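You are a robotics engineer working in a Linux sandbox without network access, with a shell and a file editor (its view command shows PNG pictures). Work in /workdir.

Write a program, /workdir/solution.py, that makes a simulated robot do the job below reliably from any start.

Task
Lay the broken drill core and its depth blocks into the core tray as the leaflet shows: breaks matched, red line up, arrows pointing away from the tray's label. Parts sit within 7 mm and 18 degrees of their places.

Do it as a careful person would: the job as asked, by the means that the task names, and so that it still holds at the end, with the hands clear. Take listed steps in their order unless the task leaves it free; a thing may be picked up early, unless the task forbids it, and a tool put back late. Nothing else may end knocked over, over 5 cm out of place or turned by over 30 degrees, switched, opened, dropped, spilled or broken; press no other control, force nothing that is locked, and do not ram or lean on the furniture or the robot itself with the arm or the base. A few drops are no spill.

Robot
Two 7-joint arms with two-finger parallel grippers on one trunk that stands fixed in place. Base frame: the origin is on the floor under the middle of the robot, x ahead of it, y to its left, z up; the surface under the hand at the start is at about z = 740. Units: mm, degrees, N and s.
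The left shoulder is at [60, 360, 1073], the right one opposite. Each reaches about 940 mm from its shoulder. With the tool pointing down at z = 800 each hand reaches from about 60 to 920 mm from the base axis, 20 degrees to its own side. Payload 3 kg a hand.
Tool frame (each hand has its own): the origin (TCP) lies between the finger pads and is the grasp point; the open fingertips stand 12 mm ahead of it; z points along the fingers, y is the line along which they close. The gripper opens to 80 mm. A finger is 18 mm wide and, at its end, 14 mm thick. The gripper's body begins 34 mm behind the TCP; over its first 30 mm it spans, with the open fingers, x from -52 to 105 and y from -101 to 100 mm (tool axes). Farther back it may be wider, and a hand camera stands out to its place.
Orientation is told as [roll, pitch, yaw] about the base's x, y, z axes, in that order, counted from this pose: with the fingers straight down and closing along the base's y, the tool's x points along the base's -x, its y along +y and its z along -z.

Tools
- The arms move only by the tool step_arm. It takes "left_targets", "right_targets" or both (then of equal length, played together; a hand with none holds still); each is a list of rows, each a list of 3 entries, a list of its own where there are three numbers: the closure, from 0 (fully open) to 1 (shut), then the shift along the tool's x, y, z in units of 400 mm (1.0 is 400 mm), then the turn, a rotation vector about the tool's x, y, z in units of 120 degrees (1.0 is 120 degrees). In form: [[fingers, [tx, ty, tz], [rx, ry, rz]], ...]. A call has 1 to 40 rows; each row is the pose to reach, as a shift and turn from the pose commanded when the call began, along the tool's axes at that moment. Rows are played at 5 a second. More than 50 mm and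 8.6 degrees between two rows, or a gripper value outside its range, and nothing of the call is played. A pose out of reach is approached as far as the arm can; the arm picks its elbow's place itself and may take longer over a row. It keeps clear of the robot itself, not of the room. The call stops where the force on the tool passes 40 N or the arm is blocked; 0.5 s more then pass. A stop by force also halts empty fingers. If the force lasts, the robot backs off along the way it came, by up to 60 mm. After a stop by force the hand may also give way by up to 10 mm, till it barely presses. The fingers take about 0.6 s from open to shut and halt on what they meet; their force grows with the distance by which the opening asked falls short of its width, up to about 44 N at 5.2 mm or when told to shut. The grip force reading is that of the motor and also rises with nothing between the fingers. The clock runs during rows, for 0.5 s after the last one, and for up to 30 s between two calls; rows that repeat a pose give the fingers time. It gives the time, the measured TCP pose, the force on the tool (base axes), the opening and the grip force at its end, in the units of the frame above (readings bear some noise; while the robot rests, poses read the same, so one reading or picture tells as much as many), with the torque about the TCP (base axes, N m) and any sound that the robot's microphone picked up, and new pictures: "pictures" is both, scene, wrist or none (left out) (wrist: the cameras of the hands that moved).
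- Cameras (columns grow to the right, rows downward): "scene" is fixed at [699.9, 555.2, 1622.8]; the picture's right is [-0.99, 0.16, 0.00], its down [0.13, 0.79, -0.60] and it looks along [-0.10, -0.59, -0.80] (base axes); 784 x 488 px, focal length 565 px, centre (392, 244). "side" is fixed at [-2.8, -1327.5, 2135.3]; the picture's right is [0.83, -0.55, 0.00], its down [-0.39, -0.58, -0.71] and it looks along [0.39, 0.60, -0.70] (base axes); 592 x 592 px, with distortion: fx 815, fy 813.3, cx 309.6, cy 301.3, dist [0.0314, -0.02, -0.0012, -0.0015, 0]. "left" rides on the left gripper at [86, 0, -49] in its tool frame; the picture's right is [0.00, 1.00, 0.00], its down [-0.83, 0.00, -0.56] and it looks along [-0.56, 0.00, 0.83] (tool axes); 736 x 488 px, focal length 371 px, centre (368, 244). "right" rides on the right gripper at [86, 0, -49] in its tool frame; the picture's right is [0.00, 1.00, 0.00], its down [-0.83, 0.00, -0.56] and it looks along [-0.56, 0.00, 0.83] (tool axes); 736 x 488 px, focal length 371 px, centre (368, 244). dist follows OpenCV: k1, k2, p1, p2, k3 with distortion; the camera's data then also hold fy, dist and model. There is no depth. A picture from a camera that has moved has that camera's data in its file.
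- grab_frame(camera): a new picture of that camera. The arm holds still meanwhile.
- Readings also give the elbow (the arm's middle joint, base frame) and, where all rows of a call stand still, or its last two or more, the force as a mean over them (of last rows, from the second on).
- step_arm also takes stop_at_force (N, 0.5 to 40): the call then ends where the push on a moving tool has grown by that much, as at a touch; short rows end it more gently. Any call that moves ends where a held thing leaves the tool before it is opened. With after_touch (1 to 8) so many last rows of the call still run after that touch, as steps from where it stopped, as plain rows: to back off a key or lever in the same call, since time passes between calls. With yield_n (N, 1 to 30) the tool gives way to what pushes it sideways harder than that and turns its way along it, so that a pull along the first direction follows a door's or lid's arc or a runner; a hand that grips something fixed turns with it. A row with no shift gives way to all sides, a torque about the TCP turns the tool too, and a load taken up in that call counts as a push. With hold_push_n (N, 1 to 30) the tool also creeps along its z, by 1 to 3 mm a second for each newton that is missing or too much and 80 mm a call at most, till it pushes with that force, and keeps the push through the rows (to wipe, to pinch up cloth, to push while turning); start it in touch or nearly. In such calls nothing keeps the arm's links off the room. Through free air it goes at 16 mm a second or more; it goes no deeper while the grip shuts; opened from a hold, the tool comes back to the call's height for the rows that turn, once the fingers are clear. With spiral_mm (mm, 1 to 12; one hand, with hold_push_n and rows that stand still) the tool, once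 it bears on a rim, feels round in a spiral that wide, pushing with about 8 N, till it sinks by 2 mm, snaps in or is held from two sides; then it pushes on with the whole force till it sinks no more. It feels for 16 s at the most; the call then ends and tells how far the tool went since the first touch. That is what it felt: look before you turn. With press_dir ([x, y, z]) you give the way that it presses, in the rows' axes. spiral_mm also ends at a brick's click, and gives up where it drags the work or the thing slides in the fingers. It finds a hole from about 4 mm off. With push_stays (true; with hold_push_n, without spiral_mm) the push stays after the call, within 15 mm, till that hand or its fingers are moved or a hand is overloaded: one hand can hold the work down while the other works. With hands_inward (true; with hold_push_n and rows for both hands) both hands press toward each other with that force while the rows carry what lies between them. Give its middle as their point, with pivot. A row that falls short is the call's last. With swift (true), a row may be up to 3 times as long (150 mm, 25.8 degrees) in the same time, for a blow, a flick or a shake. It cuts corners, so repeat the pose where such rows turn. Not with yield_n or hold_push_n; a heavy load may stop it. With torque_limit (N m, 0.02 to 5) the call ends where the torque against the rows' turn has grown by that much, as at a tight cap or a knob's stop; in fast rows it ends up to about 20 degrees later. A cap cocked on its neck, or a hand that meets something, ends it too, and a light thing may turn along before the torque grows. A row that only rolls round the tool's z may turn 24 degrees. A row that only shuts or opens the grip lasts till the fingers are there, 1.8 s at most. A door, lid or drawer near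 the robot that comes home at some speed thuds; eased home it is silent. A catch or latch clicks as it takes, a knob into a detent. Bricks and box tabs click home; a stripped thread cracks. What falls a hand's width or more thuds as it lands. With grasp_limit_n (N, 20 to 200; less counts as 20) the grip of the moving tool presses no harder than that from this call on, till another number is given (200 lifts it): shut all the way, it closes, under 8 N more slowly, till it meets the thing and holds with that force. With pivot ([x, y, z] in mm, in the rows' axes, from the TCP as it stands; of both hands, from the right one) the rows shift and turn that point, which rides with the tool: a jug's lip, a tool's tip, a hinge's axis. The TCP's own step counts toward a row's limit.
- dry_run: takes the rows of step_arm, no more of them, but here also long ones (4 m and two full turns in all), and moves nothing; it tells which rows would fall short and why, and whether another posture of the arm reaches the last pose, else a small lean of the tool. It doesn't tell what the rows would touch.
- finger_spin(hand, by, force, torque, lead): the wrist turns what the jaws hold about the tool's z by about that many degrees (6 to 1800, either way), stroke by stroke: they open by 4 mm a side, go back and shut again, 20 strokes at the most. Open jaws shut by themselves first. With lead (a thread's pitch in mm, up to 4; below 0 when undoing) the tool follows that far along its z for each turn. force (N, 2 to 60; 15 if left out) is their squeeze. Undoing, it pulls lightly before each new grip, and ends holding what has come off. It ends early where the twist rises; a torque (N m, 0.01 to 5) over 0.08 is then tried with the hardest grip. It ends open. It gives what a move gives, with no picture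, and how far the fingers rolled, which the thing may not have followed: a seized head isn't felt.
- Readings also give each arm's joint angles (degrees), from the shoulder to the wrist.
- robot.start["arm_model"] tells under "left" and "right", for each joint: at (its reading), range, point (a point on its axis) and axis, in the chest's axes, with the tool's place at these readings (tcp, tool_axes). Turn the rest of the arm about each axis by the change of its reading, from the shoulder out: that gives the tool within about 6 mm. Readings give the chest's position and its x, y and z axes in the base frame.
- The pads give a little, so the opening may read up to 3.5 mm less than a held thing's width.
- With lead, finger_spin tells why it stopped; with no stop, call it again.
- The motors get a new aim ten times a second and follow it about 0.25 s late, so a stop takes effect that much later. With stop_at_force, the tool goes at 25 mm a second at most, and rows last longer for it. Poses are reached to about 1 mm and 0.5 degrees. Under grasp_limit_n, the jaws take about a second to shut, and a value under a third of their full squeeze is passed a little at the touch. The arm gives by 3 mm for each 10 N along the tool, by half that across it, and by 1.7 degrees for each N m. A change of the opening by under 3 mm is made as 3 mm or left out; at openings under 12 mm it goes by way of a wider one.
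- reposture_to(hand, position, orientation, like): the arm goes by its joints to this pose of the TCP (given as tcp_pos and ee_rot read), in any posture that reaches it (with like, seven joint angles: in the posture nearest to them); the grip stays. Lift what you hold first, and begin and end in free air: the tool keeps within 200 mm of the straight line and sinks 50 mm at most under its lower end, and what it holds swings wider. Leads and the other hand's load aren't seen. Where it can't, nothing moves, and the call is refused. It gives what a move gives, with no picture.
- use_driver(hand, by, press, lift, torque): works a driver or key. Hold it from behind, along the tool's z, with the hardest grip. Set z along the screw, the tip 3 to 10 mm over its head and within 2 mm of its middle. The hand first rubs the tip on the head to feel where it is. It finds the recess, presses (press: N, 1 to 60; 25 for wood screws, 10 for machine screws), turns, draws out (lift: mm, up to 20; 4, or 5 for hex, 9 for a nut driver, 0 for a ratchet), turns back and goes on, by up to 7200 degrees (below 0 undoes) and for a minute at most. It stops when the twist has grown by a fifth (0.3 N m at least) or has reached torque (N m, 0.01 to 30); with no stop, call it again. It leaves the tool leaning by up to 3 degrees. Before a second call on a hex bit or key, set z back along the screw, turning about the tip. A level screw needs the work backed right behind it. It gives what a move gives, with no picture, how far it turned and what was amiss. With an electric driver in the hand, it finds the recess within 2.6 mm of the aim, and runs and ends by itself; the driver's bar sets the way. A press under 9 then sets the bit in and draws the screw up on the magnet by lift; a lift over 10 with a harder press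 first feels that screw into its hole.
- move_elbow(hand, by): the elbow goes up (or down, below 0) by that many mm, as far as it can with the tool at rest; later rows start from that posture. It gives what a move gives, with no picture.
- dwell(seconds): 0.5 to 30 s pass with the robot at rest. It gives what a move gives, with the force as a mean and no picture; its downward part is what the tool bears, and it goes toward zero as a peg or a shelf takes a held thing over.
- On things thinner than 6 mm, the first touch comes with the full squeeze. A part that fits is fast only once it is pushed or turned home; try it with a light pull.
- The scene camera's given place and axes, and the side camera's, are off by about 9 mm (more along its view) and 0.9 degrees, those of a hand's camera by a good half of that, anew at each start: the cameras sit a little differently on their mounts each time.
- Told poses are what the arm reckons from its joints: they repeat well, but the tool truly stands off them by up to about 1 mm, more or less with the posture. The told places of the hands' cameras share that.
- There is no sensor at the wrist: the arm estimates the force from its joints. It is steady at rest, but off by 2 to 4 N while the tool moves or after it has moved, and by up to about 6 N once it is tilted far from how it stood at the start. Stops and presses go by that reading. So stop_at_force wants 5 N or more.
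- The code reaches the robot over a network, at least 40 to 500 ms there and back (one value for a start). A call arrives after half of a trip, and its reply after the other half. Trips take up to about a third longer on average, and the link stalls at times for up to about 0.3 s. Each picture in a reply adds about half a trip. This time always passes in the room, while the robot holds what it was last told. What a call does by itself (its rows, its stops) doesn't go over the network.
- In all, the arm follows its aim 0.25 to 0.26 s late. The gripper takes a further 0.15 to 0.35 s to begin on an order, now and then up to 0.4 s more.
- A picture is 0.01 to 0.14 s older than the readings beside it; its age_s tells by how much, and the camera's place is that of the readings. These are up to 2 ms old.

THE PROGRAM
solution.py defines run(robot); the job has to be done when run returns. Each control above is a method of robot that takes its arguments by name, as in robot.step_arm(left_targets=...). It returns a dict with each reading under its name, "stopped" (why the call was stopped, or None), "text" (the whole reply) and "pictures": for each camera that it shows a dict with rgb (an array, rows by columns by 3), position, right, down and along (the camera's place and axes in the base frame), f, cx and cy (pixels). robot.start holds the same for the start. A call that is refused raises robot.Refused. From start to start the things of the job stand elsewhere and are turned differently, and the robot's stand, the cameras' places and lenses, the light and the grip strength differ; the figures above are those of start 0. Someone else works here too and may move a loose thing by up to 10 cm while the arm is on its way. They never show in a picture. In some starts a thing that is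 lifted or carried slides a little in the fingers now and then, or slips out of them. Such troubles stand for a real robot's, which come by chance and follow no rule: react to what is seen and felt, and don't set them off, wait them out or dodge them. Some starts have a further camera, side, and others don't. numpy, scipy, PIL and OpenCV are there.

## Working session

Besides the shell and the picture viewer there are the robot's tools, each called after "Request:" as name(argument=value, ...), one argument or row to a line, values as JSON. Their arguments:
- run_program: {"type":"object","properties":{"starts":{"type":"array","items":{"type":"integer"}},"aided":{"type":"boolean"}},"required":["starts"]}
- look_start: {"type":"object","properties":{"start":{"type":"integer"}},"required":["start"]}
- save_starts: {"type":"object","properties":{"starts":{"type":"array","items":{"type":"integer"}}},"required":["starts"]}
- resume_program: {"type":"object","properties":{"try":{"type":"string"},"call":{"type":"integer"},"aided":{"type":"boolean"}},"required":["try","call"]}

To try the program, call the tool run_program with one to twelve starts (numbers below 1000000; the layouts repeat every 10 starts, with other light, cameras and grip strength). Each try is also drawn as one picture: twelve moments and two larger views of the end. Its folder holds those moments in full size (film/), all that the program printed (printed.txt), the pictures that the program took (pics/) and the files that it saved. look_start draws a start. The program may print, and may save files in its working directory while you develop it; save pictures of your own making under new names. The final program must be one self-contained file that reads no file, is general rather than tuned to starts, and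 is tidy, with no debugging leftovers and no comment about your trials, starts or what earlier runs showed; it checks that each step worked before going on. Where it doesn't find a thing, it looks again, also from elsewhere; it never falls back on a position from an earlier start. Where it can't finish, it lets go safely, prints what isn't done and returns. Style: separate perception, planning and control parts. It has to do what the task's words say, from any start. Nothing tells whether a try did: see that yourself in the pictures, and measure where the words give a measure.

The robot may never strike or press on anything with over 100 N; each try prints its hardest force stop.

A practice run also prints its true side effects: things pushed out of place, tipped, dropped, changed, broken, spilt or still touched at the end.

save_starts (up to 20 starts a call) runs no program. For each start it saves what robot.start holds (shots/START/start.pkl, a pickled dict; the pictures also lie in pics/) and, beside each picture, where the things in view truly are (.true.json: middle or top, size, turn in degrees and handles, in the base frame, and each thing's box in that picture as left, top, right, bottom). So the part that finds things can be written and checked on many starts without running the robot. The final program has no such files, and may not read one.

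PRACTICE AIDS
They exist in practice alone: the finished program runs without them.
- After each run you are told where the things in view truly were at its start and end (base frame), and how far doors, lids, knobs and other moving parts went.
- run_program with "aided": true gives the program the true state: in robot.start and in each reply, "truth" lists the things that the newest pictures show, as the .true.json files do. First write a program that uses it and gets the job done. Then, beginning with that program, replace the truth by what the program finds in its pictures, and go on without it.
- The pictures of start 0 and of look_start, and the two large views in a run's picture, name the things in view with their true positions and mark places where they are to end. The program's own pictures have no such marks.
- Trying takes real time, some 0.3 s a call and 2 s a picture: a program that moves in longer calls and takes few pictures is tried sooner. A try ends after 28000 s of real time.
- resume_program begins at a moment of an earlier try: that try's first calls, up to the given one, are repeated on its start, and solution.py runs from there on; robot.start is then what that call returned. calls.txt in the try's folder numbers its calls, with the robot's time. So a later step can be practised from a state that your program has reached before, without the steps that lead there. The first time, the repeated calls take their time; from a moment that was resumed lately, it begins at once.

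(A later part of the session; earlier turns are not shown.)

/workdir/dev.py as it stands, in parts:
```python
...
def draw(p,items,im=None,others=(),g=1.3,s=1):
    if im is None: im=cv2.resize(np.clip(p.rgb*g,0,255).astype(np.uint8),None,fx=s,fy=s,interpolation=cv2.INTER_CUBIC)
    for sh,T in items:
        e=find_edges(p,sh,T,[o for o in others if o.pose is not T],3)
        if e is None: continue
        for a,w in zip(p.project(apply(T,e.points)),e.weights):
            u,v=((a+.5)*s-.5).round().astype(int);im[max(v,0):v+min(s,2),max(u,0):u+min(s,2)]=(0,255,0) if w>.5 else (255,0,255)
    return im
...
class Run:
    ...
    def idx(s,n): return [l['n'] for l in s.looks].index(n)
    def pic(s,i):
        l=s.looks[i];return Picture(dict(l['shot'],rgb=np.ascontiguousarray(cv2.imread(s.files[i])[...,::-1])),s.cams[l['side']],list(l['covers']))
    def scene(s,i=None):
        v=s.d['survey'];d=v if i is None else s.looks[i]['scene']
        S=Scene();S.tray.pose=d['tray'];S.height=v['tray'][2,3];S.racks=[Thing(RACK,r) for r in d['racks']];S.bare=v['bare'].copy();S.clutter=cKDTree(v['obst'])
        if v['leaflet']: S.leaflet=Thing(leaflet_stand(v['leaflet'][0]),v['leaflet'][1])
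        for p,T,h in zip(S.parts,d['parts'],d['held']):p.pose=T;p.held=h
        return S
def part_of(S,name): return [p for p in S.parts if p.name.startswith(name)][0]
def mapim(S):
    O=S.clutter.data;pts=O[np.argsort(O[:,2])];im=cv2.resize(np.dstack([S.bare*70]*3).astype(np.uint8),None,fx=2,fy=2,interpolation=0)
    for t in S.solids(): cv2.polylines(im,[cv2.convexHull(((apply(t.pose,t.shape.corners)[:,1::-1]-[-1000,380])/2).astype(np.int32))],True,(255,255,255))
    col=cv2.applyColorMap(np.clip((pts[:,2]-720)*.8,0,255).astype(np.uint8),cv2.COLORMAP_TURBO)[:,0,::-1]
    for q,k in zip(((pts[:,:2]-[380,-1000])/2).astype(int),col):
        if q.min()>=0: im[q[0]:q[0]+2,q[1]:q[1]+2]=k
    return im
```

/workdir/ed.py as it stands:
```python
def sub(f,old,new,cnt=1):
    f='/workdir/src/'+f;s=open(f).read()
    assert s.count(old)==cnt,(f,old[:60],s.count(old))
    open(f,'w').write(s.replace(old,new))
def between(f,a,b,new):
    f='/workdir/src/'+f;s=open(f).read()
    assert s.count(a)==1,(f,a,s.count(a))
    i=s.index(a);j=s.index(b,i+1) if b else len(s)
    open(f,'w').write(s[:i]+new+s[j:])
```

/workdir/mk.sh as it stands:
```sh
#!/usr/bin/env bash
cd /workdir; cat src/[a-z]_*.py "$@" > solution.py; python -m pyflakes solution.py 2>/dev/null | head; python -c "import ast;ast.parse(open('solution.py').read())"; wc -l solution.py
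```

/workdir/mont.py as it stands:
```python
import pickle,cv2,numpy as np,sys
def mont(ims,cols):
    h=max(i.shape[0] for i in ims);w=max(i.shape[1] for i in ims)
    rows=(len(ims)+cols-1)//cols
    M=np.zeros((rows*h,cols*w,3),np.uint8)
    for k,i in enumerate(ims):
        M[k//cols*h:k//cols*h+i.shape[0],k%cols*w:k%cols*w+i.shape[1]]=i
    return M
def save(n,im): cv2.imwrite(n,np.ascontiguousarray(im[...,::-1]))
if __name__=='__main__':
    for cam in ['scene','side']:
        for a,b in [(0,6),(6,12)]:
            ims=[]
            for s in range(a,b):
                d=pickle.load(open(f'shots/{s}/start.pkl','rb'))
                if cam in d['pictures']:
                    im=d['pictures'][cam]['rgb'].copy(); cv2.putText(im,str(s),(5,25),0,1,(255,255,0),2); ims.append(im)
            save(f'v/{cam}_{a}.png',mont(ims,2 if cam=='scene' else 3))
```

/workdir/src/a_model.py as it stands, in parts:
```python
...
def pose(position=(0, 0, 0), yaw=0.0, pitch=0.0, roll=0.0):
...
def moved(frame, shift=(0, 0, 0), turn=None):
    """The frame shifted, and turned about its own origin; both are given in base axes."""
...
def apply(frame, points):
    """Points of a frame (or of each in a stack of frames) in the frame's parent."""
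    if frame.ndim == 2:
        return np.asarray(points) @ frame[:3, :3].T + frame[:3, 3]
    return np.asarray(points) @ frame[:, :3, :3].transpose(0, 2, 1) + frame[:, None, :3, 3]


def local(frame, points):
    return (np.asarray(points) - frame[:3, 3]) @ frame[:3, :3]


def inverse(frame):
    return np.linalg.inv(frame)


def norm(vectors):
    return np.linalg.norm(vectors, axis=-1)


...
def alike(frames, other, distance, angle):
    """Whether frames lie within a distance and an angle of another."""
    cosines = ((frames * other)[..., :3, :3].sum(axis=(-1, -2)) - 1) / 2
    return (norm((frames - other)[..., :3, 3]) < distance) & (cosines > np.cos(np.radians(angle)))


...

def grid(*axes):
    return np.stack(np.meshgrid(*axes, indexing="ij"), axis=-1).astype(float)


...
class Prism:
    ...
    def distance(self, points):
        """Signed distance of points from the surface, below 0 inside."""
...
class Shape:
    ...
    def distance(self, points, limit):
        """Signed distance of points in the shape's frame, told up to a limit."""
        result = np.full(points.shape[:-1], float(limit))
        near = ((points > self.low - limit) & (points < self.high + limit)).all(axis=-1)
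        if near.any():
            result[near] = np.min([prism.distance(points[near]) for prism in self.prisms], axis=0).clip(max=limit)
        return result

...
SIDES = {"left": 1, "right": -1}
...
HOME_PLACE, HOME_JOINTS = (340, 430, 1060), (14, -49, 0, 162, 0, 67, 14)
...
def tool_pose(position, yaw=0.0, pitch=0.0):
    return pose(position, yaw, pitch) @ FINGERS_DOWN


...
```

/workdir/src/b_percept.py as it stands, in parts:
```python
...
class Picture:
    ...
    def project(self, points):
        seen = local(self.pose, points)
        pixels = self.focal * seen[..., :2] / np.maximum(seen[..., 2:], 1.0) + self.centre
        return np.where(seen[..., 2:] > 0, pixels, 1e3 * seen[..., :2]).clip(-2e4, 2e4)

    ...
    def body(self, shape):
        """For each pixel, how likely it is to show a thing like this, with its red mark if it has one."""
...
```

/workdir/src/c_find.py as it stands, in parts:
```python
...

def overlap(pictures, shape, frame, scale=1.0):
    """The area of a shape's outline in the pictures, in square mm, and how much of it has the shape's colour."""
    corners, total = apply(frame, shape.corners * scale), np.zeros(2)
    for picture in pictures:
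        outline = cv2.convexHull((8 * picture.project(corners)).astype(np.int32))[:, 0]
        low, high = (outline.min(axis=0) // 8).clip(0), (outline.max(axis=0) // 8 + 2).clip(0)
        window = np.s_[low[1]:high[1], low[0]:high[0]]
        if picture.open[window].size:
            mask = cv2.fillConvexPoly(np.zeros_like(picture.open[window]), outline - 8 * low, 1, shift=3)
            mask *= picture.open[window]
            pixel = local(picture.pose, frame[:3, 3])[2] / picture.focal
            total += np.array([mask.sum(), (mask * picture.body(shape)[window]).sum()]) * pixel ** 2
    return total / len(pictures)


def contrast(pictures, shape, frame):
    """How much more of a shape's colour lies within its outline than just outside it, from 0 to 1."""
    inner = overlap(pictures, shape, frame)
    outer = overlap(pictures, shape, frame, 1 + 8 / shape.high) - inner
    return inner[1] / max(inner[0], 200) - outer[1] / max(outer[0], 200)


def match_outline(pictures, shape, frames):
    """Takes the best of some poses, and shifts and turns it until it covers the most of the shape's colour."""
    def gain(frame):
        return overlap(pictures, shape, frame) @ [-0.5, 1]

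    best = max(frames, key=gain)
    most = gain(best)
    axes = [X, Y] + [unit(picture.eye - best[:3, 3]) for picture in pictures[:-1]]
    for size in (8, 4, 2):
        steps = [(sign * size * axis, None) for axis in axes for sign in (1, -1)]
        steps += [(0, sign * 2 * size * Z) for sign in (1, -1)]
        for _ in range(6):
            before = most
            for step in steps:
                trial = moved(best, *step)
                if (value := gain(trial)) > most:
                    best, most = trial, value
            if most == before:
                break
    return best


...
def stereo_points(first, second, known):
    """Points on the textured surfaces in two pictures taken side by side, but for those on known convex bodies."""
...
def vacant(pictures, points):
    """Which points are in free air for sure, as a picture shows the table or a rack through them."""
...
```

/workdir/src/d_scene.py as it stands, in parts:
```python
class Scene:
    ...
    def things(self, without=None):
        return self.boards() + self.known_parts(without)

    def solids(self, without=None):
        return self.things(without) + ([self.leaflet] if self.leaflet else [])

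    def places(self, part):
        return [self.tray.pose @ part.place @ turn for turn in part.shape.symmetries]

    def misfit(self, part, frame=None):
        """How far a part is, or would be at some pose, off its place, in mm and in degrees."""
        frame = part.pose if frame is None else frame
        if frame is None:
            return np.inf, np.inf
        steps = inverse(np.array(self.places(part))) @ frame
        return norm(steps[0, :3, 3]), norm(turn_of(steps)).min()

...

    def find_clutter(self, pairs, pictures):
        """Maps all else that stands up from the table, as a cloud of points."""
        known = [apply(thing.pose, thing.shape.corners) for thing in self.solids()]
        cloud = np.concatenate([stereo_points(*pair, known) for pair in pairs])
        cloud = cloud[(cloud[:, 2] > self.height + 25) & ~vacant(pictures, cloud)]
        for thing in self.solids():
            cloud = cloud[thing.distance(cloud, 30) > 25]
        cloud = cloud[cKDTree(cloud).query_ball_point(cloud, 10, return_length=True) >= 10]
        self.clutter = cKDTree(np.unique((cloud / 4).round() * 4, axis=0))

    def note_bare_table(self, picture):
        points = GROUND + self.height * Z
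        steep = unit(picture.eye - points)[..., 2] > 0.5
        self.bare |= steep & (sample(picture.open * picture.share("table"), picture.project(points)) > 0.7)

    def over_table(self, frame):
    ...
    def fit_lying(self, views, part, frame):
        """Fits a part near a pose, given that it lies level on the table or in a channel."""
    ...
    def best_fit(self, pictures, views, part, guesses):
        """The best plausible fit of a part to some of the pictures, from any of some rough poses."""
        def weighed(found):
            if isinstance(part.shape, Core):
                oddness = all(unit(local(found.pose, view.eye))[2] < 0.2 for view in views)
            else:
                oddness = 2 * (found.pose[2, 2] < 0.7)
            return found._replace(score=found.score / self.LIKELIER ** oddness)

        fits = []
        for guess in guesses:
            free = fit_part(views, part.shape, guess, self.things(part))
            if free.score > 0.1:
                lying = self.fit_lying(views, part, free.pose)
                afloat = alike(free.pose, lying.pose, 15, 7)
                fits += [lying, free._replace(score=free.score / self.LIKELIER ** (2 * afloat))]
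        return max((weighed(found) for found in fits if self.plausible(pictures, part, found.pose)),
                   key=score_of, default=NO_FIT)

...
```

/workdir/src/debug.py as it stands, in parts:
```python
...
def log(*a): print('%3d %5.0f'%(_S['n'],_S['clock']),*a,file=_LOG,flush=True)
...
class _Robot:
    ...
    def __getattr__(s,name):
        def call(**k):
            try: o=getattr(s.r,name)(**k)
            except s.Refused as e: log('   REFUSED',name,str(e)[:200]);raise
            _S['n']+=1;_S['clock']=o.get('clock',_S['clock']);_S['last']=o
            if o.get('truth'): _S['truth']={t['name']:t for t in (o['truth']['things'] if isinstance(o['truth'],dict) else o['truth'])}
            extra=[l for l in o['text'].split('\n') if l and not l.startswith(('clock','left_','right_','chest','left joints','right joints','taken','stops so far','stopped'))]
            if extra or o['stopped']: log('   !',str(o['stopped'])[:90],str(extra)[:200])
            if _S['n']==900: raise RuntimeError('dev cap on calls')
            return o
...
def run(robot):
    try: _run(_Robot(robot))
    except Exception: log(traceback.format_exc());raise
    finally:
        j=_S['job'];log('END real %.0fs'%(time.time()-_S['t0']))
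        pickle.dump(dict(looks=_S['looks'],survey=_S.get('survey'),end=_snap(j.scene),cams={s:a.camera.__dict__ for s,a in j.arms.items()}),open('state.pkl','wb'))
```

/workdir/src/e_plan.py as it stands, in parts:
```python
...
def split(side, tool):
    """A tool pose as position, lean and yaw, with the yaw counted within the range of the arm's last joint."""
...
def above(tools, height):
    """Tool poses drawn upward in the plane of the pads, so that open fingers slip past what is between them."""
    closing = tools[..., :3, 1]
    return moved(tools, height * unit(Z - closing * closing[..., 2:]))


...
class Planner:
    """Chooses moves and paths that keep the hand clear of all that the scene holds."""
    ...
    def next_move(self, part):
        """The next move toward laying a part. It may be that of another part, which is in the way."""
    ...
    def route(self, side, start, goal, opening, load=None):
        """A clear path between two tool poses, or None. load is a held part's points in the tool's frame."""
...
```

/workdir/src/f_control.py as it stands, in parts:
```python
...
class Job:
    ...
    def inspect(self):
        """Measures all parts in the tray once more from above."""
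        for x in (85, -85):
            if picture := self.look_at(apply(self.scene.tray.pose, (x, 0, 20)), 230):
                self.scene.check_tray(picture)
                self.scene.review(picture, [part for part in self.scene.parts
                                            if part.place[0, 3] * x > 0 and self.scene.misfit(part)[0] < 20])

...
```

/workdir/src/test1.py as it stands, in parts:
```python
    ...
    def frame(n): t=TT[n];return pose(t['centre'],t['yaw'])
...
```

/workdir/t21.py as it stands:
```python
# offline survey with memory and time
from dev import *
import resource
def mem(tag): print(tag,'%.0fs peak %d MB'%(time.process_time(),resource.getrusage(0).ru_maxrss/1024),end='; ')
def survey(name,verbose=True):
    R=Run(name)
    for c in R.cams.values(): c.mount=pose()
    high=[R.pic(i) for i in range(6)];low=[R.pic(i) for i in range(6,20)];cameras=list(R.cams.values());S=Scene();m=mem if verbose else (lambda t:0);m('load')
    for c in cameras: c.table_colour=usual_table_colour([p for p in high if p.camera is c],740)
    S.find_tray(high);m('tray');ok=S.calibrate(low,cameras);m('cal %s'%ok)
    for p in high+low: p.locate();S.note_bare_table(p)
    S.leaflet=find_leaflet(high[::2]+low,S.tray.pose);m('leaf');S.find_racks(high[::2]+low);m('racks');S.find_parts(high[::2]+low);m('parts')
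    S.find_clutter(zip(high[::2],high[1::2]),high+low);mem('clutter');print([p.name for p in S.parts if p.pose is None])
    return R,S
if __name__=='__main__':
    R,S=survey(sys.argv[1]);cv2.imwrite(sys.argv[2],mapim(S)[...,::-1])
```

View /workdir/v/a.png

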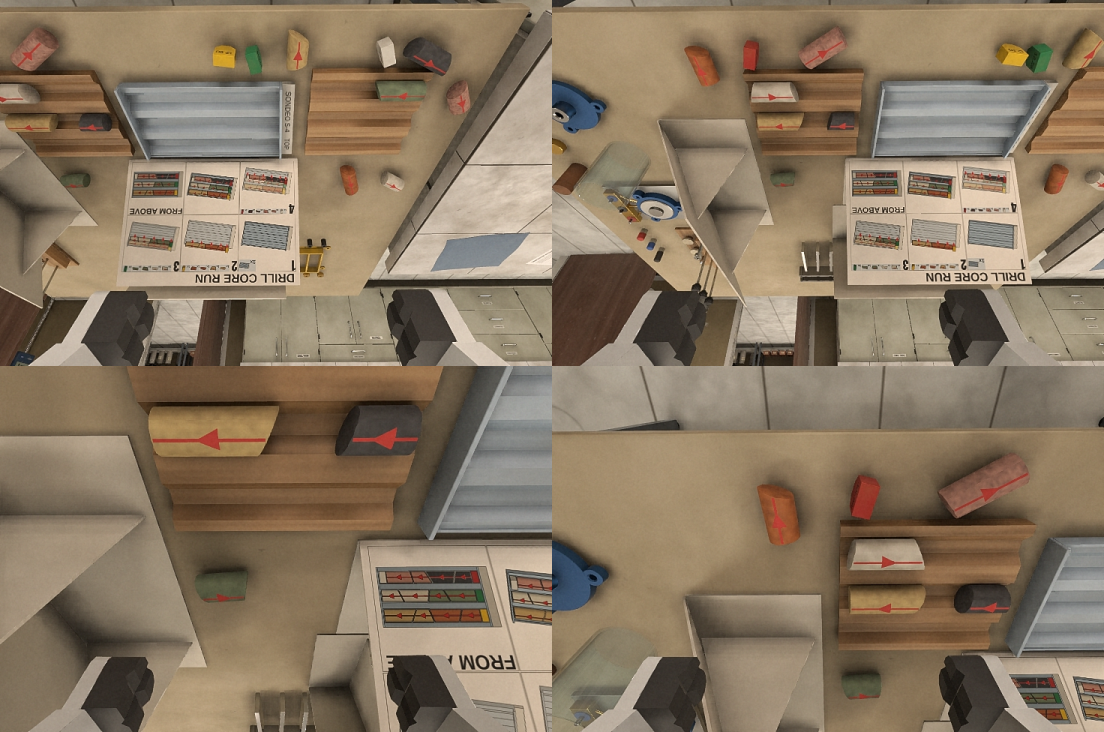

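```bash
cd /workdir && python - <<'E'
from ed import *
between('d_scene.py',"    def find_clutter","    def note_bare_table",'''    def find_clutter(self, pairs, pictures):
        """Maps all else that stands up from the table as a cloud of points, with the room under it taken as solid."""
        def unexplained(points):
            points = points[(points[:, 2] > self.height + 25) & ~vacant(pictures, points)]
            for thing in self.solids():
                points = points[thing.distance(points, 30) > 25]
            return points

        known = [apply(thing.pose, thing.shape.corners) for thing in self.solids()]
        cloud = unexplained(np.concatenate([stereo_points(*pair, known) for pair in pairs]))
        cloud = thinned(cloud[cKDTree(cloud).query_ball_point(cloud, 10, return_length=True) >= 10], 4)
        beneath = thinned(np.concatenate([cloud - drop * Z for drop in range(8, 400, 8)]), 8)
        self.clutter = cKDTree(np.concatenate([cloud, unexplained(beneath)]))

''')
sub('a_model.py','''def grid(*axes):''','''def thinned(points, spacing):
    return np.unique((points / spacing).round() * spacing, axis=0)


def grid(*axes):''')
E
cat > t23.py <<'E'
# offline: survey again, then plan every part's first move and its routes
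from t21 import *
for name in sys.argv[1:]:
    print(name);R=Run(name)
    if R.d['survey']:
        S=R.scene(24);A=[R.pic(i) for i in range(20)]
        for p,T in zip(S.parts,R.d['survey']['parts']):
            if T is not None: p.pose=T
        S.find_clutter(zip(A[0:6:2],A[1:6:2]),A)
    else: R,S=survey(name,False)
    P=Planner(S);print(len(S.clutter.data));cv2.imwrite('v/m_%s.png'%name,mapim(S)[...,::-1])
    for p in S.parts:
        if p.pose[0,3]>800 or abs(p.pose[1,3]-S.tray.pose[1,3])>340:
            t=time.time();m=P.next_move(p);dt=time.time()-t
            if not m.side: print('  NO MOVE',p.name,p.pose[:2,3])
            else:
                q=m.part;T=q.pose@m.grasp;home=tool_pose(np.multiply(HOME_PLACE,(1,SIDES[m.side],1)));r1=P.route(m.side,home,above(T,55),m.opening) is not None
                keep,q.pose=q.pose,None;r2=P.route(m.side,moved(T,55*Z),moved(m.end@m.grasp,55*Z),36,apply(inverse(m.grasp),q.shape.skin)) is not None;q.pose=keep
                if m.cost>10 or not(r1 and r2) or q is not p: print('  ',p.name,p.pose[:2,3],q is not p and q.name,'%.1f'%m.cost,m.opening,r1,r2,'%.0fs'%dt)
        p.pose=S.places(p)[0]
E
(python t23.py 014_start15 012_start9 > o0.txt 2>&1 & python t23.py 014_start10 014_start13 012_start1 014_start12 > o1.txt 2>&1; wait); cat o0.txt o1.txt
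```

```text
014_start15
clutter 82s peak 297 MB; []
8634
   long laterite piece [895.71  81.35] False 24.2 44.0 True True 5s
   short marl piece [ 890.36 -638.44] False 11.1 80.0 True True 2s
   short limestone piece [901.46 193.96] False 19.3 44.0 True True 1s
   long basalt piece [568.94 160.82] False 10.7 44.0 True True 1s
   short granite piece [654.69 251.92] False 18.6 44.0 True True 4s
012_start9
8783
   short marl piece [ 950.49 -345.59] False 20.3 80.0 True True 1s
   long basalt piece [920.41 273.71] False 67.0 44.0 True True 4s
014_start10
8625
   short sandstone piece [871.39 220.4 ] False 19.9 44.0 True True 5s
   short marl piece [ 907.26 -619.45] False 14.5 44.0 True True 1s
   short limestone piece [648.71 251.21] False 17.4 44.0 True True 13s
   short granite piece [892.6   87.06] False 21.2 44.0 True True 2s
014_start13
5228
   short laterite piece [ 908.17 -542.99] False 36.2 44.0 True True 6s
   long laterite piece [747.5  338.24] False 20.0 44.0 True True 5s
   long sandstone piece [ 750.56 -523.56] False 18.3 44.0 True True 18s
   short granite piece [915.51 205.97] False 25.4 44.0 True True 1s
012_start1
7521
   long laterite piece [904.   193.98] False 25.5 44.0 True True 4s
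   short sandstone piece [918.59 295.26] False 26.9 44.0 True True 1s
   short marl piece [ 817.72 -440.95] False 15.5 44.0 True True 6s
   short basalt piece [ 924.83 -368.35] False 10.6 80.0 True True 2s
   short granite piece [686.23 434.34] False 11.3 44.0 True True 1s
014_start12
5835
   short sandstone piece [851.86 179.15] False 20.9 44.0 True True 8s
   short limestone piece [849.11 366.27] False 16.7 44.0 True True 7s
```

```bash
cd /workdir && cat > t16.py <<'E'
from dev import *
ims=[]
def crop(v,items,c,others,s=3,h=190):
    im=draw(v,items,s=s,others=others);u,w=(v.project(c)*s).astype(int)
    b=cv2.resize((v.body(items[0][0])*255).astype(np.uint8),None,fx=s,fy=s)
    return np.vstack([np.pad(i,((h,h),(h,h),(0,0)))[w:w+2*h,u:u+2*h] for i in (im,np.dstack([b]*3))])
for a in sys.argv[1:]:
    r,n,name=a.split(',');R=Run(r);i=R.idx(int(n));S=R.scene(i);p=part_of(S,name);v=R.pic(i)
    T=p.pose if p.pose is not None else S.places(p)[0]
    f=S.fit_lying([v],p,T);ims.append(crop(v,[(p.shape,f.pose)],f.pose[:3,3],S.things(p)));print(a,f.score,contrast([v],p.shape,f.pose),S.misfit(p,f.pose))
cv2.imwrite('v/a.png',np.hstack(ims)[...,::-1])
E
python t16.py 014_start12,315,green 014_start12,315,red '014_start12,315,short basalt'
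```

```text
014_start12,315,green 0.651134837306567 0.873012722719633 (np.float64(1.4842640123661537), np.float64(1.0940549167272222))
014_start12,315,red 0.5053485035592957 0.8213528995624564 (np.float64(1.5197160682372641), np.float64(0.12381384311162875))
014_start12,315,short basalt 0.4332831170451158 0.5300208254730473 (np.float64(0.7128558701575304), np.float64(1.6835219917450739))
```

View /workdir/v/a.png

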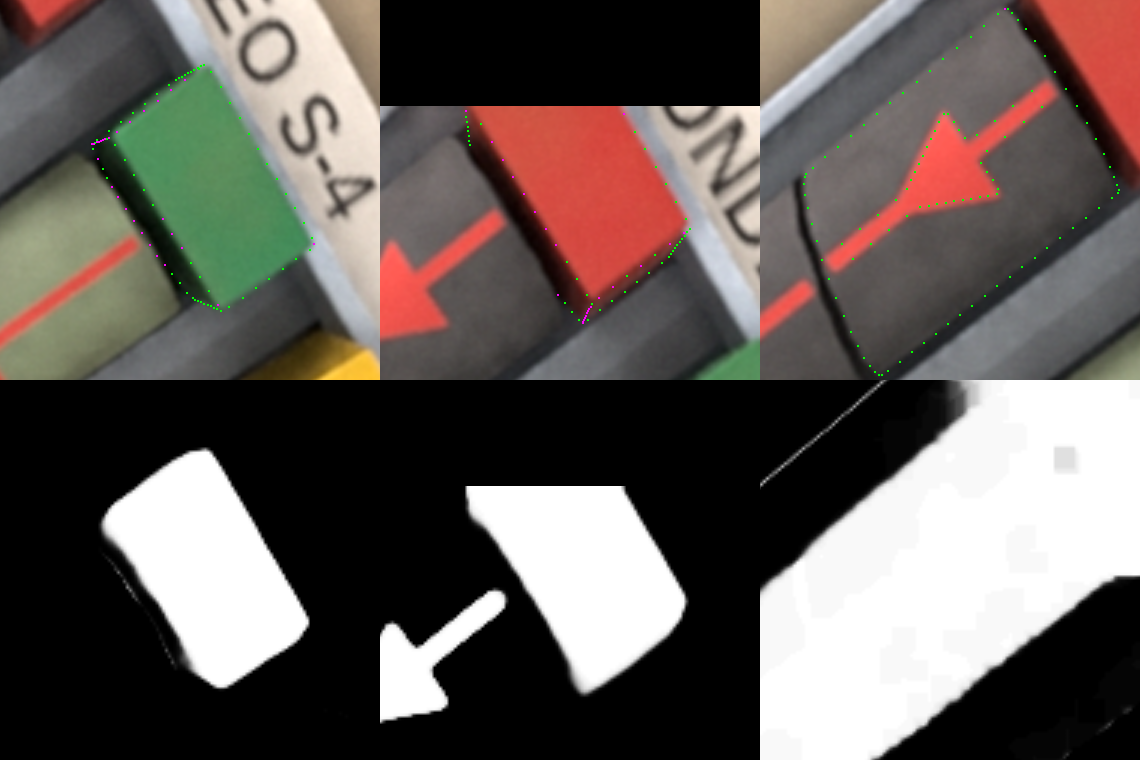

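```bash
cd /workdir && python - <<'E'
from ed import *
between('c_find.py',"def overlap(","def match_outline",'''def overlap(pictures, shape, frame, scale=1.0, neighbours=()):
    """The area of a shape's outline in the pictures, less its neighbours', and how much of it has its colour."""
    bodies = [apply(frame, shape.corners * scale)] + [apply(other.pose, other.shape.corners) for other in neighbours]
    total = np.zeros(2)
    for picture in pictures:
        outlines = [cv2.convexHull((8 * picture.project(corners)).astype(np.int32))[:, 0] for corners in bodies]
        low, high = (outlines[0].min(axis=0) // 8).clip(0), (outlines[0].max(axis=0) // 8 + 2).clip(0)
        window = np.s_[low[1]:high[1], low[0]:high[0]]
        if picture.open[window].size:
            mask = np.zeros_like(picture.open[window])
            for outline in outlines:
                cv2.fillConvexPoly(mask, outline - 8 * low, int(outline is outlines[0]), shift=3)
            mask *= picture.open[window]
            pixel = local(picture.pose, frame[:3, 3])[2] / picture.focal
            total += np.array([mask.sum(), (mask * picture.body(shape)[window]).sum()]) * pixel ** 2
    return total / len(pictures)


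def contrast(pictures, shape, frame, others=()):
    """How much more of a shape's colour lies within its outline than just outside it, from 0 to 1."""
    neighbours = [other for other in others if isinstance(other, Part) and alike(other.pose, frame, 100, 181)]
    inner = overlap(pictures, shape, frame, 1.0, neighbours)
    outer = overlap(pictures, shape, frame, 1 + 8 / shape.high, neighbours) - inner
    return inner[1] / max(inner[0], 200) - outer[1] / max(outer[0], 200)


''')
sub('c_find.py',"alike(other.pose, frame, 100, 181)","norm((other.pose - frame)[:3, 3]) < 100")
sub('d_scene.py',"alike(free.pose, lying.pose, 15, 7)","alike(free.pose, lying.pose, 15, np.degrees(7 / norm(part.shape.high)))")
sub('f_control.py',"for x in (85, -85):","for x in (95, -95):")
sub('f_control.py',"(x, 0, 20)), 230)","(x, -10, 20)), 250)")
sub('debug.py',"        j=_S['job'];log('END real %.0fs'%(time.time()-_S['t0']))","""        import resource
        j=_S['job'];log('END real %.0fs cpu %.0fs %d MB'%(time.time()-_S['t0'],time.process_time(),resource.getrusage(0).ru_maxrss/1024),'worst seen',np.max([j.scene.misfit(p) for p in j.scene.parts],axis=0),'true tilt',max([t.get('tilt',0) for t in _S['all'].values()]+[-1]))""")
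sub('debug.py',"            extra=[l for","            _S.setdefault('all',{}).update(_S['truth'])\n            extra=[l for")
E
python t16.py 014_start12,315,green 014_start12,315,red '014_start12,315,short basalt' '014_start13,343,short granite'; ./mk.sh src/debug.py
```

```text
014_start12,315,green 0.651134837306567 0.873012722719633 (np.float64(1.4842640123661537), np.float64(1.0940549167272222))
014_start12,315,red 0.5053485035592957 0.8213528995624564 (np.float64(1.5197160682372641), np.float64(0.12381384311162875))
014_start12,315,short basalt 0.4332831170451158 0.5300208254730473 (np.float64(0.7128558701575304), np.float64(1.6835219917450739))
014_start13,343,short granite 0.4669749064008027 0.6984949292644163 (np.float64(0.5275459100505765), np.float64(1.5017375002584377))
1726 solution.py
```

Request:
run_program(
  starts=[15,16,17,18,19,11],
  aided=true,
)

```text
start 15: the program crashed; ended at 1997 s after 908 calls; force stops 0; side effects: none; picture: runs/015_start15/film.png
truly, at the start (base frame, mm): yellow depth block middle [566.0, -201.0, 760.0], turned -7.0 degrees; short laterite piece middle [581.0, -748.0, 758.0], turned -174.0 degrees; long laterite piece middle [895.0, 81.0, 758.0], turned 19.0 degrees; short sandstone piece middle [557.0, -74.0, 758.0], turned 178.0 degrees; long sandstone piece middle [700.0, -619.0, 766.0], turned -90.0 degrees; green depth block middle [570.0, -151.0, 760.0], turned 103.0 degrees; long marl piece middle [632.0, 121.0, 766.0], turned -90.0 degrees; short marl piece middle [892.0, -640.0, 758.0], turned 95.0 degrees; long limestone piece middle [632.0, -626.0, 766.0], turned 90.0 degrees; short limestone piece middle [900.0, 192.0, 758.0], turned 58.0 degrees; red depth block middle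 [562.0, -656.0, 760.0], turned -104.0 degrees; short basalt piece middle [700.0, -497.0, 766.0], turned -90.0 degrees; long basalt piece middle [570.0, 162.0, 758.0], turned 65.0 degrees; short granite piece middle [652.0, 250.0, 758.0], turned 33.0 degrees; long granite piece middle [555.0, -531.0, 758.0], turned 121.0 degrees; white depth block middle [559.0, 79.0, 760.0], turned -66.0 degrees
truly, at the end (base frame, mm): yellow depth block middle [644.0, -134.0, 764.0], turned 0.0 degrees; short laterite piece middle [772.0, -161.0, 763.0], turned -90.0 degrees; long laterite piece middle [773.0, -228.0, 763.0], turned -90.0 degrees; short sandstone piece middle [773.0, -298.0, 763.0], turned -89.0 degrees; long sandstone piece middle [774.0, -364.0, 763.0], turned -90.0 degrees; green depth block middle [716.0, -116.0, 765.0], turned 90.0 degrees; long marl piece middle [716.0, -175.0, 763.0], turned -90.0 degrees; short marl piece middle [715.0, -240.0, 763.0], turned -90.0 degrees; long limestone piece middle [715.0, -312.0, 763.0], turned -90.0 degrees; short limestone piece middle [715.0, -380.0, 763.0], turned -90.0 degrees; red depth block middle [550.0, -99.0, 760.0], turned -179.0 degrees; short basalt piece middle [700.0, -497.0, 766.0], turned -90.0 degrees; long basalt piece middle [570.0, 162.0, 758.0], turned 65.0 degrees; short granite piece middle [652.0, 250.0, 758.0], turned 33.0 degrees; long granite piece middle [555.0, -531.0, 758.0], turned 121.0 degrees; white depth block middle [559.0, 79.0, 760.0], turned -66.0 degrees
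Not done: the yellow depth block is not at its place in the tray.
Not done: the red depth block is not at its place in the tray.
Not done: the short basalt piece is not at its place in the tray.
Not done: the long basalt piece is not at its place in the tray.
Not done: the short granite piece is not at its place in the tray.
Not done: the long granite piece is not at its place in the tray.
Not done: the white depth block is not at its place in the tray.
Traceback (most recent call last):
  File "solution.py", line 1721, in run
    try: _run(_Robot(robot))
         ~~~~^^^^^^^^^^^^^^^
  File "solution.py", line 1645, in run
    job.run()
    ~~~~~~~^^
  File "solution.py", line 1430, in run
    self.lay(due[0])
    ~~~~~~~~^^^^^^^^
  File "solution.py", line 1677, in g
    t=time.time();r=f(self,*a,**k);_S['dt']=time.time()-t;_S['b']=b
                    ~^^^^^^^^^^^^^
  File "solution.py", line 1529, in lay
    self.put(move)
    ~~~~~~~~^^^^^^
  File "solution.py", line 1579, in put
    arrived = self.travel(arm, hover, apply(inverse(move.grasp), part.shape.skin))
  File "solution.py", line 1484, in travel
    return all(self.park(other) for other in self.arms.values() if other is not arm) and self.go(arm, goal, load)
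                                                                                         ~~~~~~~^^^^^^^^^^^^^^^^^
  File "solution.py", line 1488, in go
    if arrived := path is not None and arm.follow(path):
                                       ~~~~~~~~~~^^^^^^
  File "solution.py", line 1677, in g
    t=time.time();r=f(self,*a,**k);_S['dt']=time.time()-t;_S['b']=b
                    ~^^^^^^^^^^^^^
  File "solution.py", line 1374, in follow
    if not (self.play(tools, **options) and alike(self.pose, tools[-1], 1.3, 0.8)):
            ~~~~~~~~~^^^^^^^^^^^^^^^^^^
  File "solution.py", line 1367, in play
    reply = self.robot.step_arm(**{f"{self.side}_targets": rows}, **options)
  File "solution.py", line 1670, in call
    if _S['n']==900: raise RuntimeError('dev cap on calls')
                     ^^^^^^^^^^^^^^^^^^^^^^^^^^^^^^^^^^^^^^
RuntimeError: dev cap on calls

start 16: the program ran to its end; ended at 825 s after 333 calls; force stops 0; side effects: none; picture: runs/015_start16/film.png
truly, at the start (base frame, mm): yellow depth block middle [586.0, -280.0, 760.0], turned -35.0 degrees; short laterite piece middle [893.0, -456.0, 758.0], turned 47.0 degrees; long laterite piece middle [642.0, 342.0, 758.0], turned -17.0 degrees; short sandstone piece middle [568.0, -101.0, 758.0], turned -13.0 degrees; long sandstone piece middle [700.0, -519.0, 766.0], turned -90.0 degrees; green depth block middle [589.0, -8.0, 760.0], turned -93.0 degrees; long marl piece middle [544.0, 90.0, 758.0], turned 98.0 degrees; short marl piece middle [768.0, -539.0, 766.0], turned -90.0 degrees; long limestone piece middle [549.0, -422.0, 758.0], turned 168.0 degrees; short limestone piece middle [543.0, 222.0, 758.0], turned 178.0 degrees; red depth block middle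 [529.0, -261.0, 760.0], turned 28.0 degrees; short basalt piece middle [700.0, -397.0, 766.0], turned -90.0 degrees; long basalt piece middle [700.0, 106.0, 766.0], turned -90.0 degrees; short granite piece middle [802.0, 342.0, 758.0], turned -107.0 degrees; long granite piece middle [612.0, -605.0, 758.0], turned 164.0 degrees; white depth block middle [541.0, -173.0, 760.0], turned 146.0 degrees
truly, at the end (base frame, mm): yellow depth block middle [774.0, -17.0, 765.0], turned 91.0 degrees; short laterite piece middle [773.0, -59.0, 763.0], turned -90.0 degrees; long laterite piece middle [773.0, -129.0, 763.0], turned -90.0 degrees; short sandstone piece middle [772.0, -200.0, 763.0], turned -90.0 degrees; long sandstone piece middle [774.0, -264.0, 763.0], turned -90.0 degrees; green depth block middle [715.0, -17.0, 765.0], turned 90.0 degrees; long marl piece middle [715.0, -75.0, 763.0], turned -90.0 degrees; short marl piece middle [715.0, -141.0, 763.0], turned -90.0 degrees; long limestone piece middle [715.0, -212.0, 763.0], turned -90.0 degrees; short limestone piece middle [715.0, -279.0, 763.0], turned -90.0 degrees; red depth block middle [656.0, -18.0, 765.0], turned 89.0 degrees; short basalt piece middle [657.0, -57.0, 763.0], turned -90.0 degrees; long basalt piece middle [657.0, -121.0, 763.0], turned -90.0 degrees; short granite piece middle [657.0, -182.0, 763.0], turned -90.0 degrees; long granite piece middle [657.0, -250.0, 763.0], turned -90.0 degrees; white depth block middle [656.0, -302.0, 765.0], turned -90.0 degrees

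start 17: the program ran to its end; ended at 735 s after 301 calls; force stops 0; side effects: none; picture: runs/015_start17/film.png
truly, at the start (base frame, mm): yellow depth block middle [552.0, -144.0, 760.0], turned 154.0 degrees; short laterite piece middle [549.0, -389.0, 758.0], turned -39.0 degrees; long laterite piece middle [548.0, 293.0, 758.0], turned -125.0 degrees; short sandstone piece middle [537.0, 156.0, 758.0], turned -127.0 degrees; long sandstone piece middle [548.0, -487.0, 758.0], turned -52.0 degrees; green depth block middle [540.0, -54.0, 760.0], turned -92.0 degrees; long marl piece middle [632.0, 221.0, 766.0], turned -90.0 degrees; short marl piece middle [877.0, -532.0, 758.0], turned -83.0 degrees; long limestone piece middle [632.0, -526.0, 766.0], turned 90.0 degrees; short limestone piece middle [858.0, 323.0, 758.0], turned 88.0 degrees; red depth block middle [564.0, 39.0, 760.0], turned 5.0 degrees; short basalt piece middle [700.0, -397.0, 766.0], turned -90.0 degrees; long basalt piece middle [700.0, 106.0, 766.0], turned -90.0 degrees; short granite piece middle [768.0, 240.0, 766.0], turned 90.0 degrees; long granite piece middle [768.0, -406.0, 766.0], turned -90.0 degrees; white depth block middle [548.0, -266.0, 760.0], turned 92.0 degrees
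truly, at the end (base frame, mm): yellow depth block middle [772.0, -17.0, 765.0], turned -90.0 degrees; short laterite piece middle [774.0, -61.0, 763.0], turned -90.0 degrees; long laterite piece middle [773.0, -129.0, 763.0], turned -90.0 degrees; short sandstone piece middle [774.0, -200.0, 763.0], turned -90.0 degrees; long sandstone piece middle [774.0, -264.0, 763.0], turned -90.0 degrees; green depth block middle [715.0, -16.0, 765.0], turned -90.0 degrees; long marl piece middle [714.0, -76.0, 763.0], turned -90.0 degrees; short marl piece middle [714.0, -141.0, 763.0], turned -90.0 degrees; long limestone piece middle [716.0, -213.0, 763.0], turned -90.0 degrees; short limestone piece middle [715.0, -279.0, 763.0], turned -91.0 degrees; red depth block middle [657.0, -17.0, 765.0], turned -90.0 degrees; short basalt piece middle [657.0, -57.0, 763.0], turned -91.0 degrees; long basalt piece middle [657.0, -122.0, 763.0], turned -90.0 degrees; short granite piece middle [657.0, -184.0, 763.0], turned -90.0 degrees; long granite piece middle [657.0, -251.0, 763.0], turned -90.0 degrees; white depth block middle [656.0, -303.0, 765.0], turned 90.0 degrees

start 18: the program ran to its end; ended at 659 s after 297 calls; force stops 0; side effects: none; picture: runs/015_start18/film.png
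truly, at the start (base frame, mm): yellow depth block middle [592.0, -19.0, 760.0], turned -16.0 degrees; short laterite piece middle [560.0, -237.0, 758.0], turned 165.0 degrees; long laterite piece middle [782.0, 230.0, 766.0], turned -87.0 degrees; short sandstone piece middle [562.0, 103.0, 758.0], turned 60.0 degrees; long sandstone piece middle [700.0, -419.0, 766.0], turned -90.0 degrees; green depth block middle [577.0, -87.0, 760.0], turned -150.0 degrees; long marl piece middle [872.0, 279.0, 758.0], turned -92.0 degrees; short marl piece middle [846.0, -437.0, 758.0], turned 88.0 degrees; long limestone piece middle [632.0, -426.0, 766.0], turned 90.0 degrees; short limestone piece middle [541.0, 237.0, 758.0], turned 17.0 degrees; red depth block middle [551.0, -142.0, 760.0], turned -77.0 degrees; short basalt piece middle [551.0, -416.0, 758.0], turned 65.0 degrees; long basalt piece middle [715.0, 221.0, 766.0], turned -87.0 degrees; short granite piece middle [775.0, 359.0, 766.0], turned 93.0 degrees; long granite piece middle [769.0, -280.0, 766.0], turned 90.0 degrees; white depth block middle [542.0, -314.0, 760.0], turned 55.0 degrees
truly, at the end (base frame, mm): yellow depth block middle [772.0, 84.0, 765.0], turned 90.0 degrees; short laterite piece middle [773.0, 40.0, 763.0], turned -90.0 degrees; long laterite piece middle [774.0, -28.0, 763.0], turned -90.0 degrees; short sandstone piece middle [774.0, -100.0, 763.0], turned -90.0 degrees; long sandstone piece middle [774.0, -164.0, 763.0], turned -90.0 degrees; green depth block middle [715.0, 84.0, 765.0], turned 90.0 degrees; long marl piece middle [714.0, 25.0, 763.0], turned -90.0 degrees; short marl piece middle [715.0, -39.0, 763.0], turned -90.0 degrees; long limestone piece middle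 [715.0, -113.0, 763.0], turned -90.0 degrees; short limestone piece middle [715.0, -179.0, 763.0], turned -90.0 degrees; red depth block middle [656.0, 84.0, 765.0], turned -90.0 degrees; short basalt piece middle [657.0, 42.0, 763.0], turned -91.0 degrees; long basalt piece middle [657.0, -22.0, 763.0], turned -90.0 degrees; short granite piece middle [657.0, -84.0, 763.0], turned -90.0 degrees; long granite piece middle [657.0, -150.0, 763.0], turned -90.0 degrees; white depth block middle [657.0, -203.0, 765.0], turned 90.0 degrees

start 19: the program ran to its end; ended at 773 s after 332 calls; force stops 0; side effects: none; picture: runs/015_start19/film.png
truly, at the start (base frame, mm): yellow depth block middle [543.0, -304.0, 760.0], turned -26.0 degrees; short laterite piece middle [632.0, -300.0, 766.0], turned -90.0 degrees; long laterite piece middle [557.0, 162.0, 758.0], turned -108.0 degrees; short sandstone piece middle [632.0, 195.0, 766.0], turned 90.0 degrees; long sandstone piece middle [700.0, -420.0, 766.0], turned -90.0 degrees; green depth block middle [553.0, 55.0, 760.0], turned -25.0 degrees; long marl piece middle [687.0, 446.0, 758.0], turned 108.0 degrees; short marl piece middle [951.0, -344.0, 758.0], turned -109.0 degrees; long limestone piece middle [546.0, -460.0, 758.0], turned -123.0 degrees; short limestone piece middle [545.0, 309.0, 758.0], turned -86.0 degrees; red depth block middle [569.0, -208.0, 760.0], turned 47.0 degrees; short basalt piece middle [547.0, -118.0, 758.0], turned -107.0 degrees; long basalt piece middle [921.0, 272.0, 758.0], turned -88.0 degrees; short granite piece middle [850.0, 192.0, 758.0], turned 178.0 degrees; long granite piece middle [768.0, -306.0, 766.0], turned -90.0 degrees; white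 depth block middle [561.0, -16.0, 760.0], turned -38.0 degrees
truly, at the end (base frame, mm): yellow depth block middle [773.0, 84.0, 765.0], turned -90.0 degrees; short laterite piece middle [774.0, 40.0, 763.0], turned -90.0 degrees; long laterite piece middle [774.0, -29.0, 763.0], turned -90.0 degrees; short sandstone piece middle [774.0, -100.0, 763.0], turned -90.0 degrees; long sandstone piece middle [773.0, -163.0, 763.0], turned -90.0 degrees; green depth block middle [715.0, 84.0, 765.0], turned 90.0 degrees; long marl piece middle [715.0, 25.0, 763.0], turned -90.0 degrees; short marl piece middle [951.0, -344.0, 758.0], turned -109.0 degrees; long limestone piece middle [716.0, -113.0, 763.0], turned -90.0 degrees; short limestone piece middle [715.0, -180.0, 763.0], turned -90.0 degrees; red depth block middle [658.0, 84.0, 765.0], turned 90.0 degrees; short basalt piece middle [657.0, 42.0, 763.0], turned -90.0 degrees; long basalt piece middle [656.0, -22.0, 763.0], turned -90.0 degrees; short granite piece middle [657.0, -83.0, 763.0], turned -90.0 degrees; long granite piece middle [657.0, -150.0, 763.0], turned -90.0 degrees; white depth block middle [657.0, -203.0, 765.0], turned 90.0 degrees
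Not done: the short marl piece is not at its place in the tray.

start 11: the program crashed; ended at 1972 s after 909 calls; force stops 0; side effects: none; picture: runs/015_start11/film.png
truly, at the start (base frame, mm): yellow depth block middle [581.0, -92.0, 760.0], turned -27.0 degrees; short laterite piece middle [682.0, -300.0, 766.0], turned -90.0 degrees; long laterite piece middle [905.0, 194.0, 758.0], turned 165.0 degrees; short sandstone piece middle [919.0, 297.0, 758.0], turned 98.0 degrees; long sandstone piece middle [588.0, -395.0, 758.0], turned 87.0 degrees; green depth block middle [600.0, 8.0, 760.0], turned -39.0 degrees; long marl piece middle [692.0, 319.0, 766.0], turned -90.0 degrees; short marl piece middle [818.0, -439.0, 766.0], turned -90.0 degrees; long limestone piece middle [618.0, -528.0, 758.0], turned -16.0 degrees; short limestone piece middle [604.0, 266.0, 758.0], turned -61.0 degrees; red depth block middle [593.0, -254.0, 760.0], turned 81.0 degrees; short basalt piece middle [926.0, -366.0, 758.0], turned 81.0 degrees; long basalt piece middle [760.0, 204.0, 766.0], turned -90.0 degrees; short granite piece middle [689.0, 435.0, 758.0], turned -160.0 degrees; long granite piece middle [818.0, -305.0, 766.0], turned -90.0 degrees; white depth block middle [601.0, 103.0, 760.0], turned -24.0 degrees
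truly, at the end (base frame, mm): yellow depth block middle [822.0, 83.0, 765.0], turned 91.0 degrees; short laterite piece middle [823.0, 39.0, 763.0], turned -89.0 degrees; long laterite piece middle [822.0, -29.0, 763.0], turned -90.0 degrees; short sandstone piece middle [822.0, -98.0, 763.0], turned -90.0 degrees; long sandstone piece middle [823.0, -163.0, 763.0], turned -89.0 degrees; green depth block middle [764.0, 84.0, 765.0], turned -90.0 degrees; long marl piece middle [766.0, 25.0, 763.0], turned -90.0 degrees; short marl piece middle [765.0, -41.0, 763.0], turned -90.0 degrees; long limestone piece middle [766.0, -112.0, 763.0], turned -90.0 degrees; short limestone piece middle [765.0, -179.0, 763.0], turned -90.0 degrees; red depth block middle [694.0, 49.0, 764.0], turned 0.0 degrees; short basalt piece middle [725.0, 42.0, 775.0], turned -90.0 degrees; long basalt piece middle [606.0, -169.0, 758.0], turned 0.0 degrees; short granite piece middle [689.0, 435.0, 758.0], turned -160.0 degrees; long granite piece middle [818.0, -305.0, 766.0], turned -90.0 degrees; white depth block middle [604.0, -65.0, 760.0], turned 180.0 degrees
Not done: the red depth block is not at its place in the tray.
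Not done: the short basalt piece is not at its place in the tray.
Not done: the long basalt piece is not at its place in the tray.
Not done: the short granite piece is not at its place in the tray.
Not done: the long granite piece is not at its place in the tray.
Not done: the white depth block is not at its place in the tray.
Traceback (most recent call last):
  File "solution.py", line 1721, in run
    try: _run(_Robot(robot))
         ~~~~^^^^^^^^^^^^^^^
  File "solution.py", line 1645, in run
    job.run()
    ~~~~~~~^^
  File "solution.py", line 1430, in run
    self.lay(due[0])
    ~~~~~~~~^^^^^^^^
  File "solution.py", line 1677, in g
    t=time.time();r=f(self,*a,**k);_S['dt']=time.time()-t;_S['b']=b
                    ~^^^^^^^^^^^^^
  File "solution.py", line 1529, in lay
    self.put(move)
    ~~~~~~~~^^^^^^
  File "solution.py", line 1580, in put
    picture = arm.look()
  File "solution.py", line 1677, in g
    t=time.time();r=f(self,*a,**k);_S['dt']=time.time()-t;_S['b']=b
                    ~^^^^^^^^^^^^^
  File "solution.py", line 1406, in look
    reply = self.robot.grab_frame(camera=self.side)
  File "solution.py", line 1670, in call
    if _S['n']==900: raise RuntimeError('dev cap on calls')
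                     ^^^^^^^^^^^^^^^^^^^^^^^^^^^^^^^^^^^^^^
RuntimeError: dev cap on calls
```

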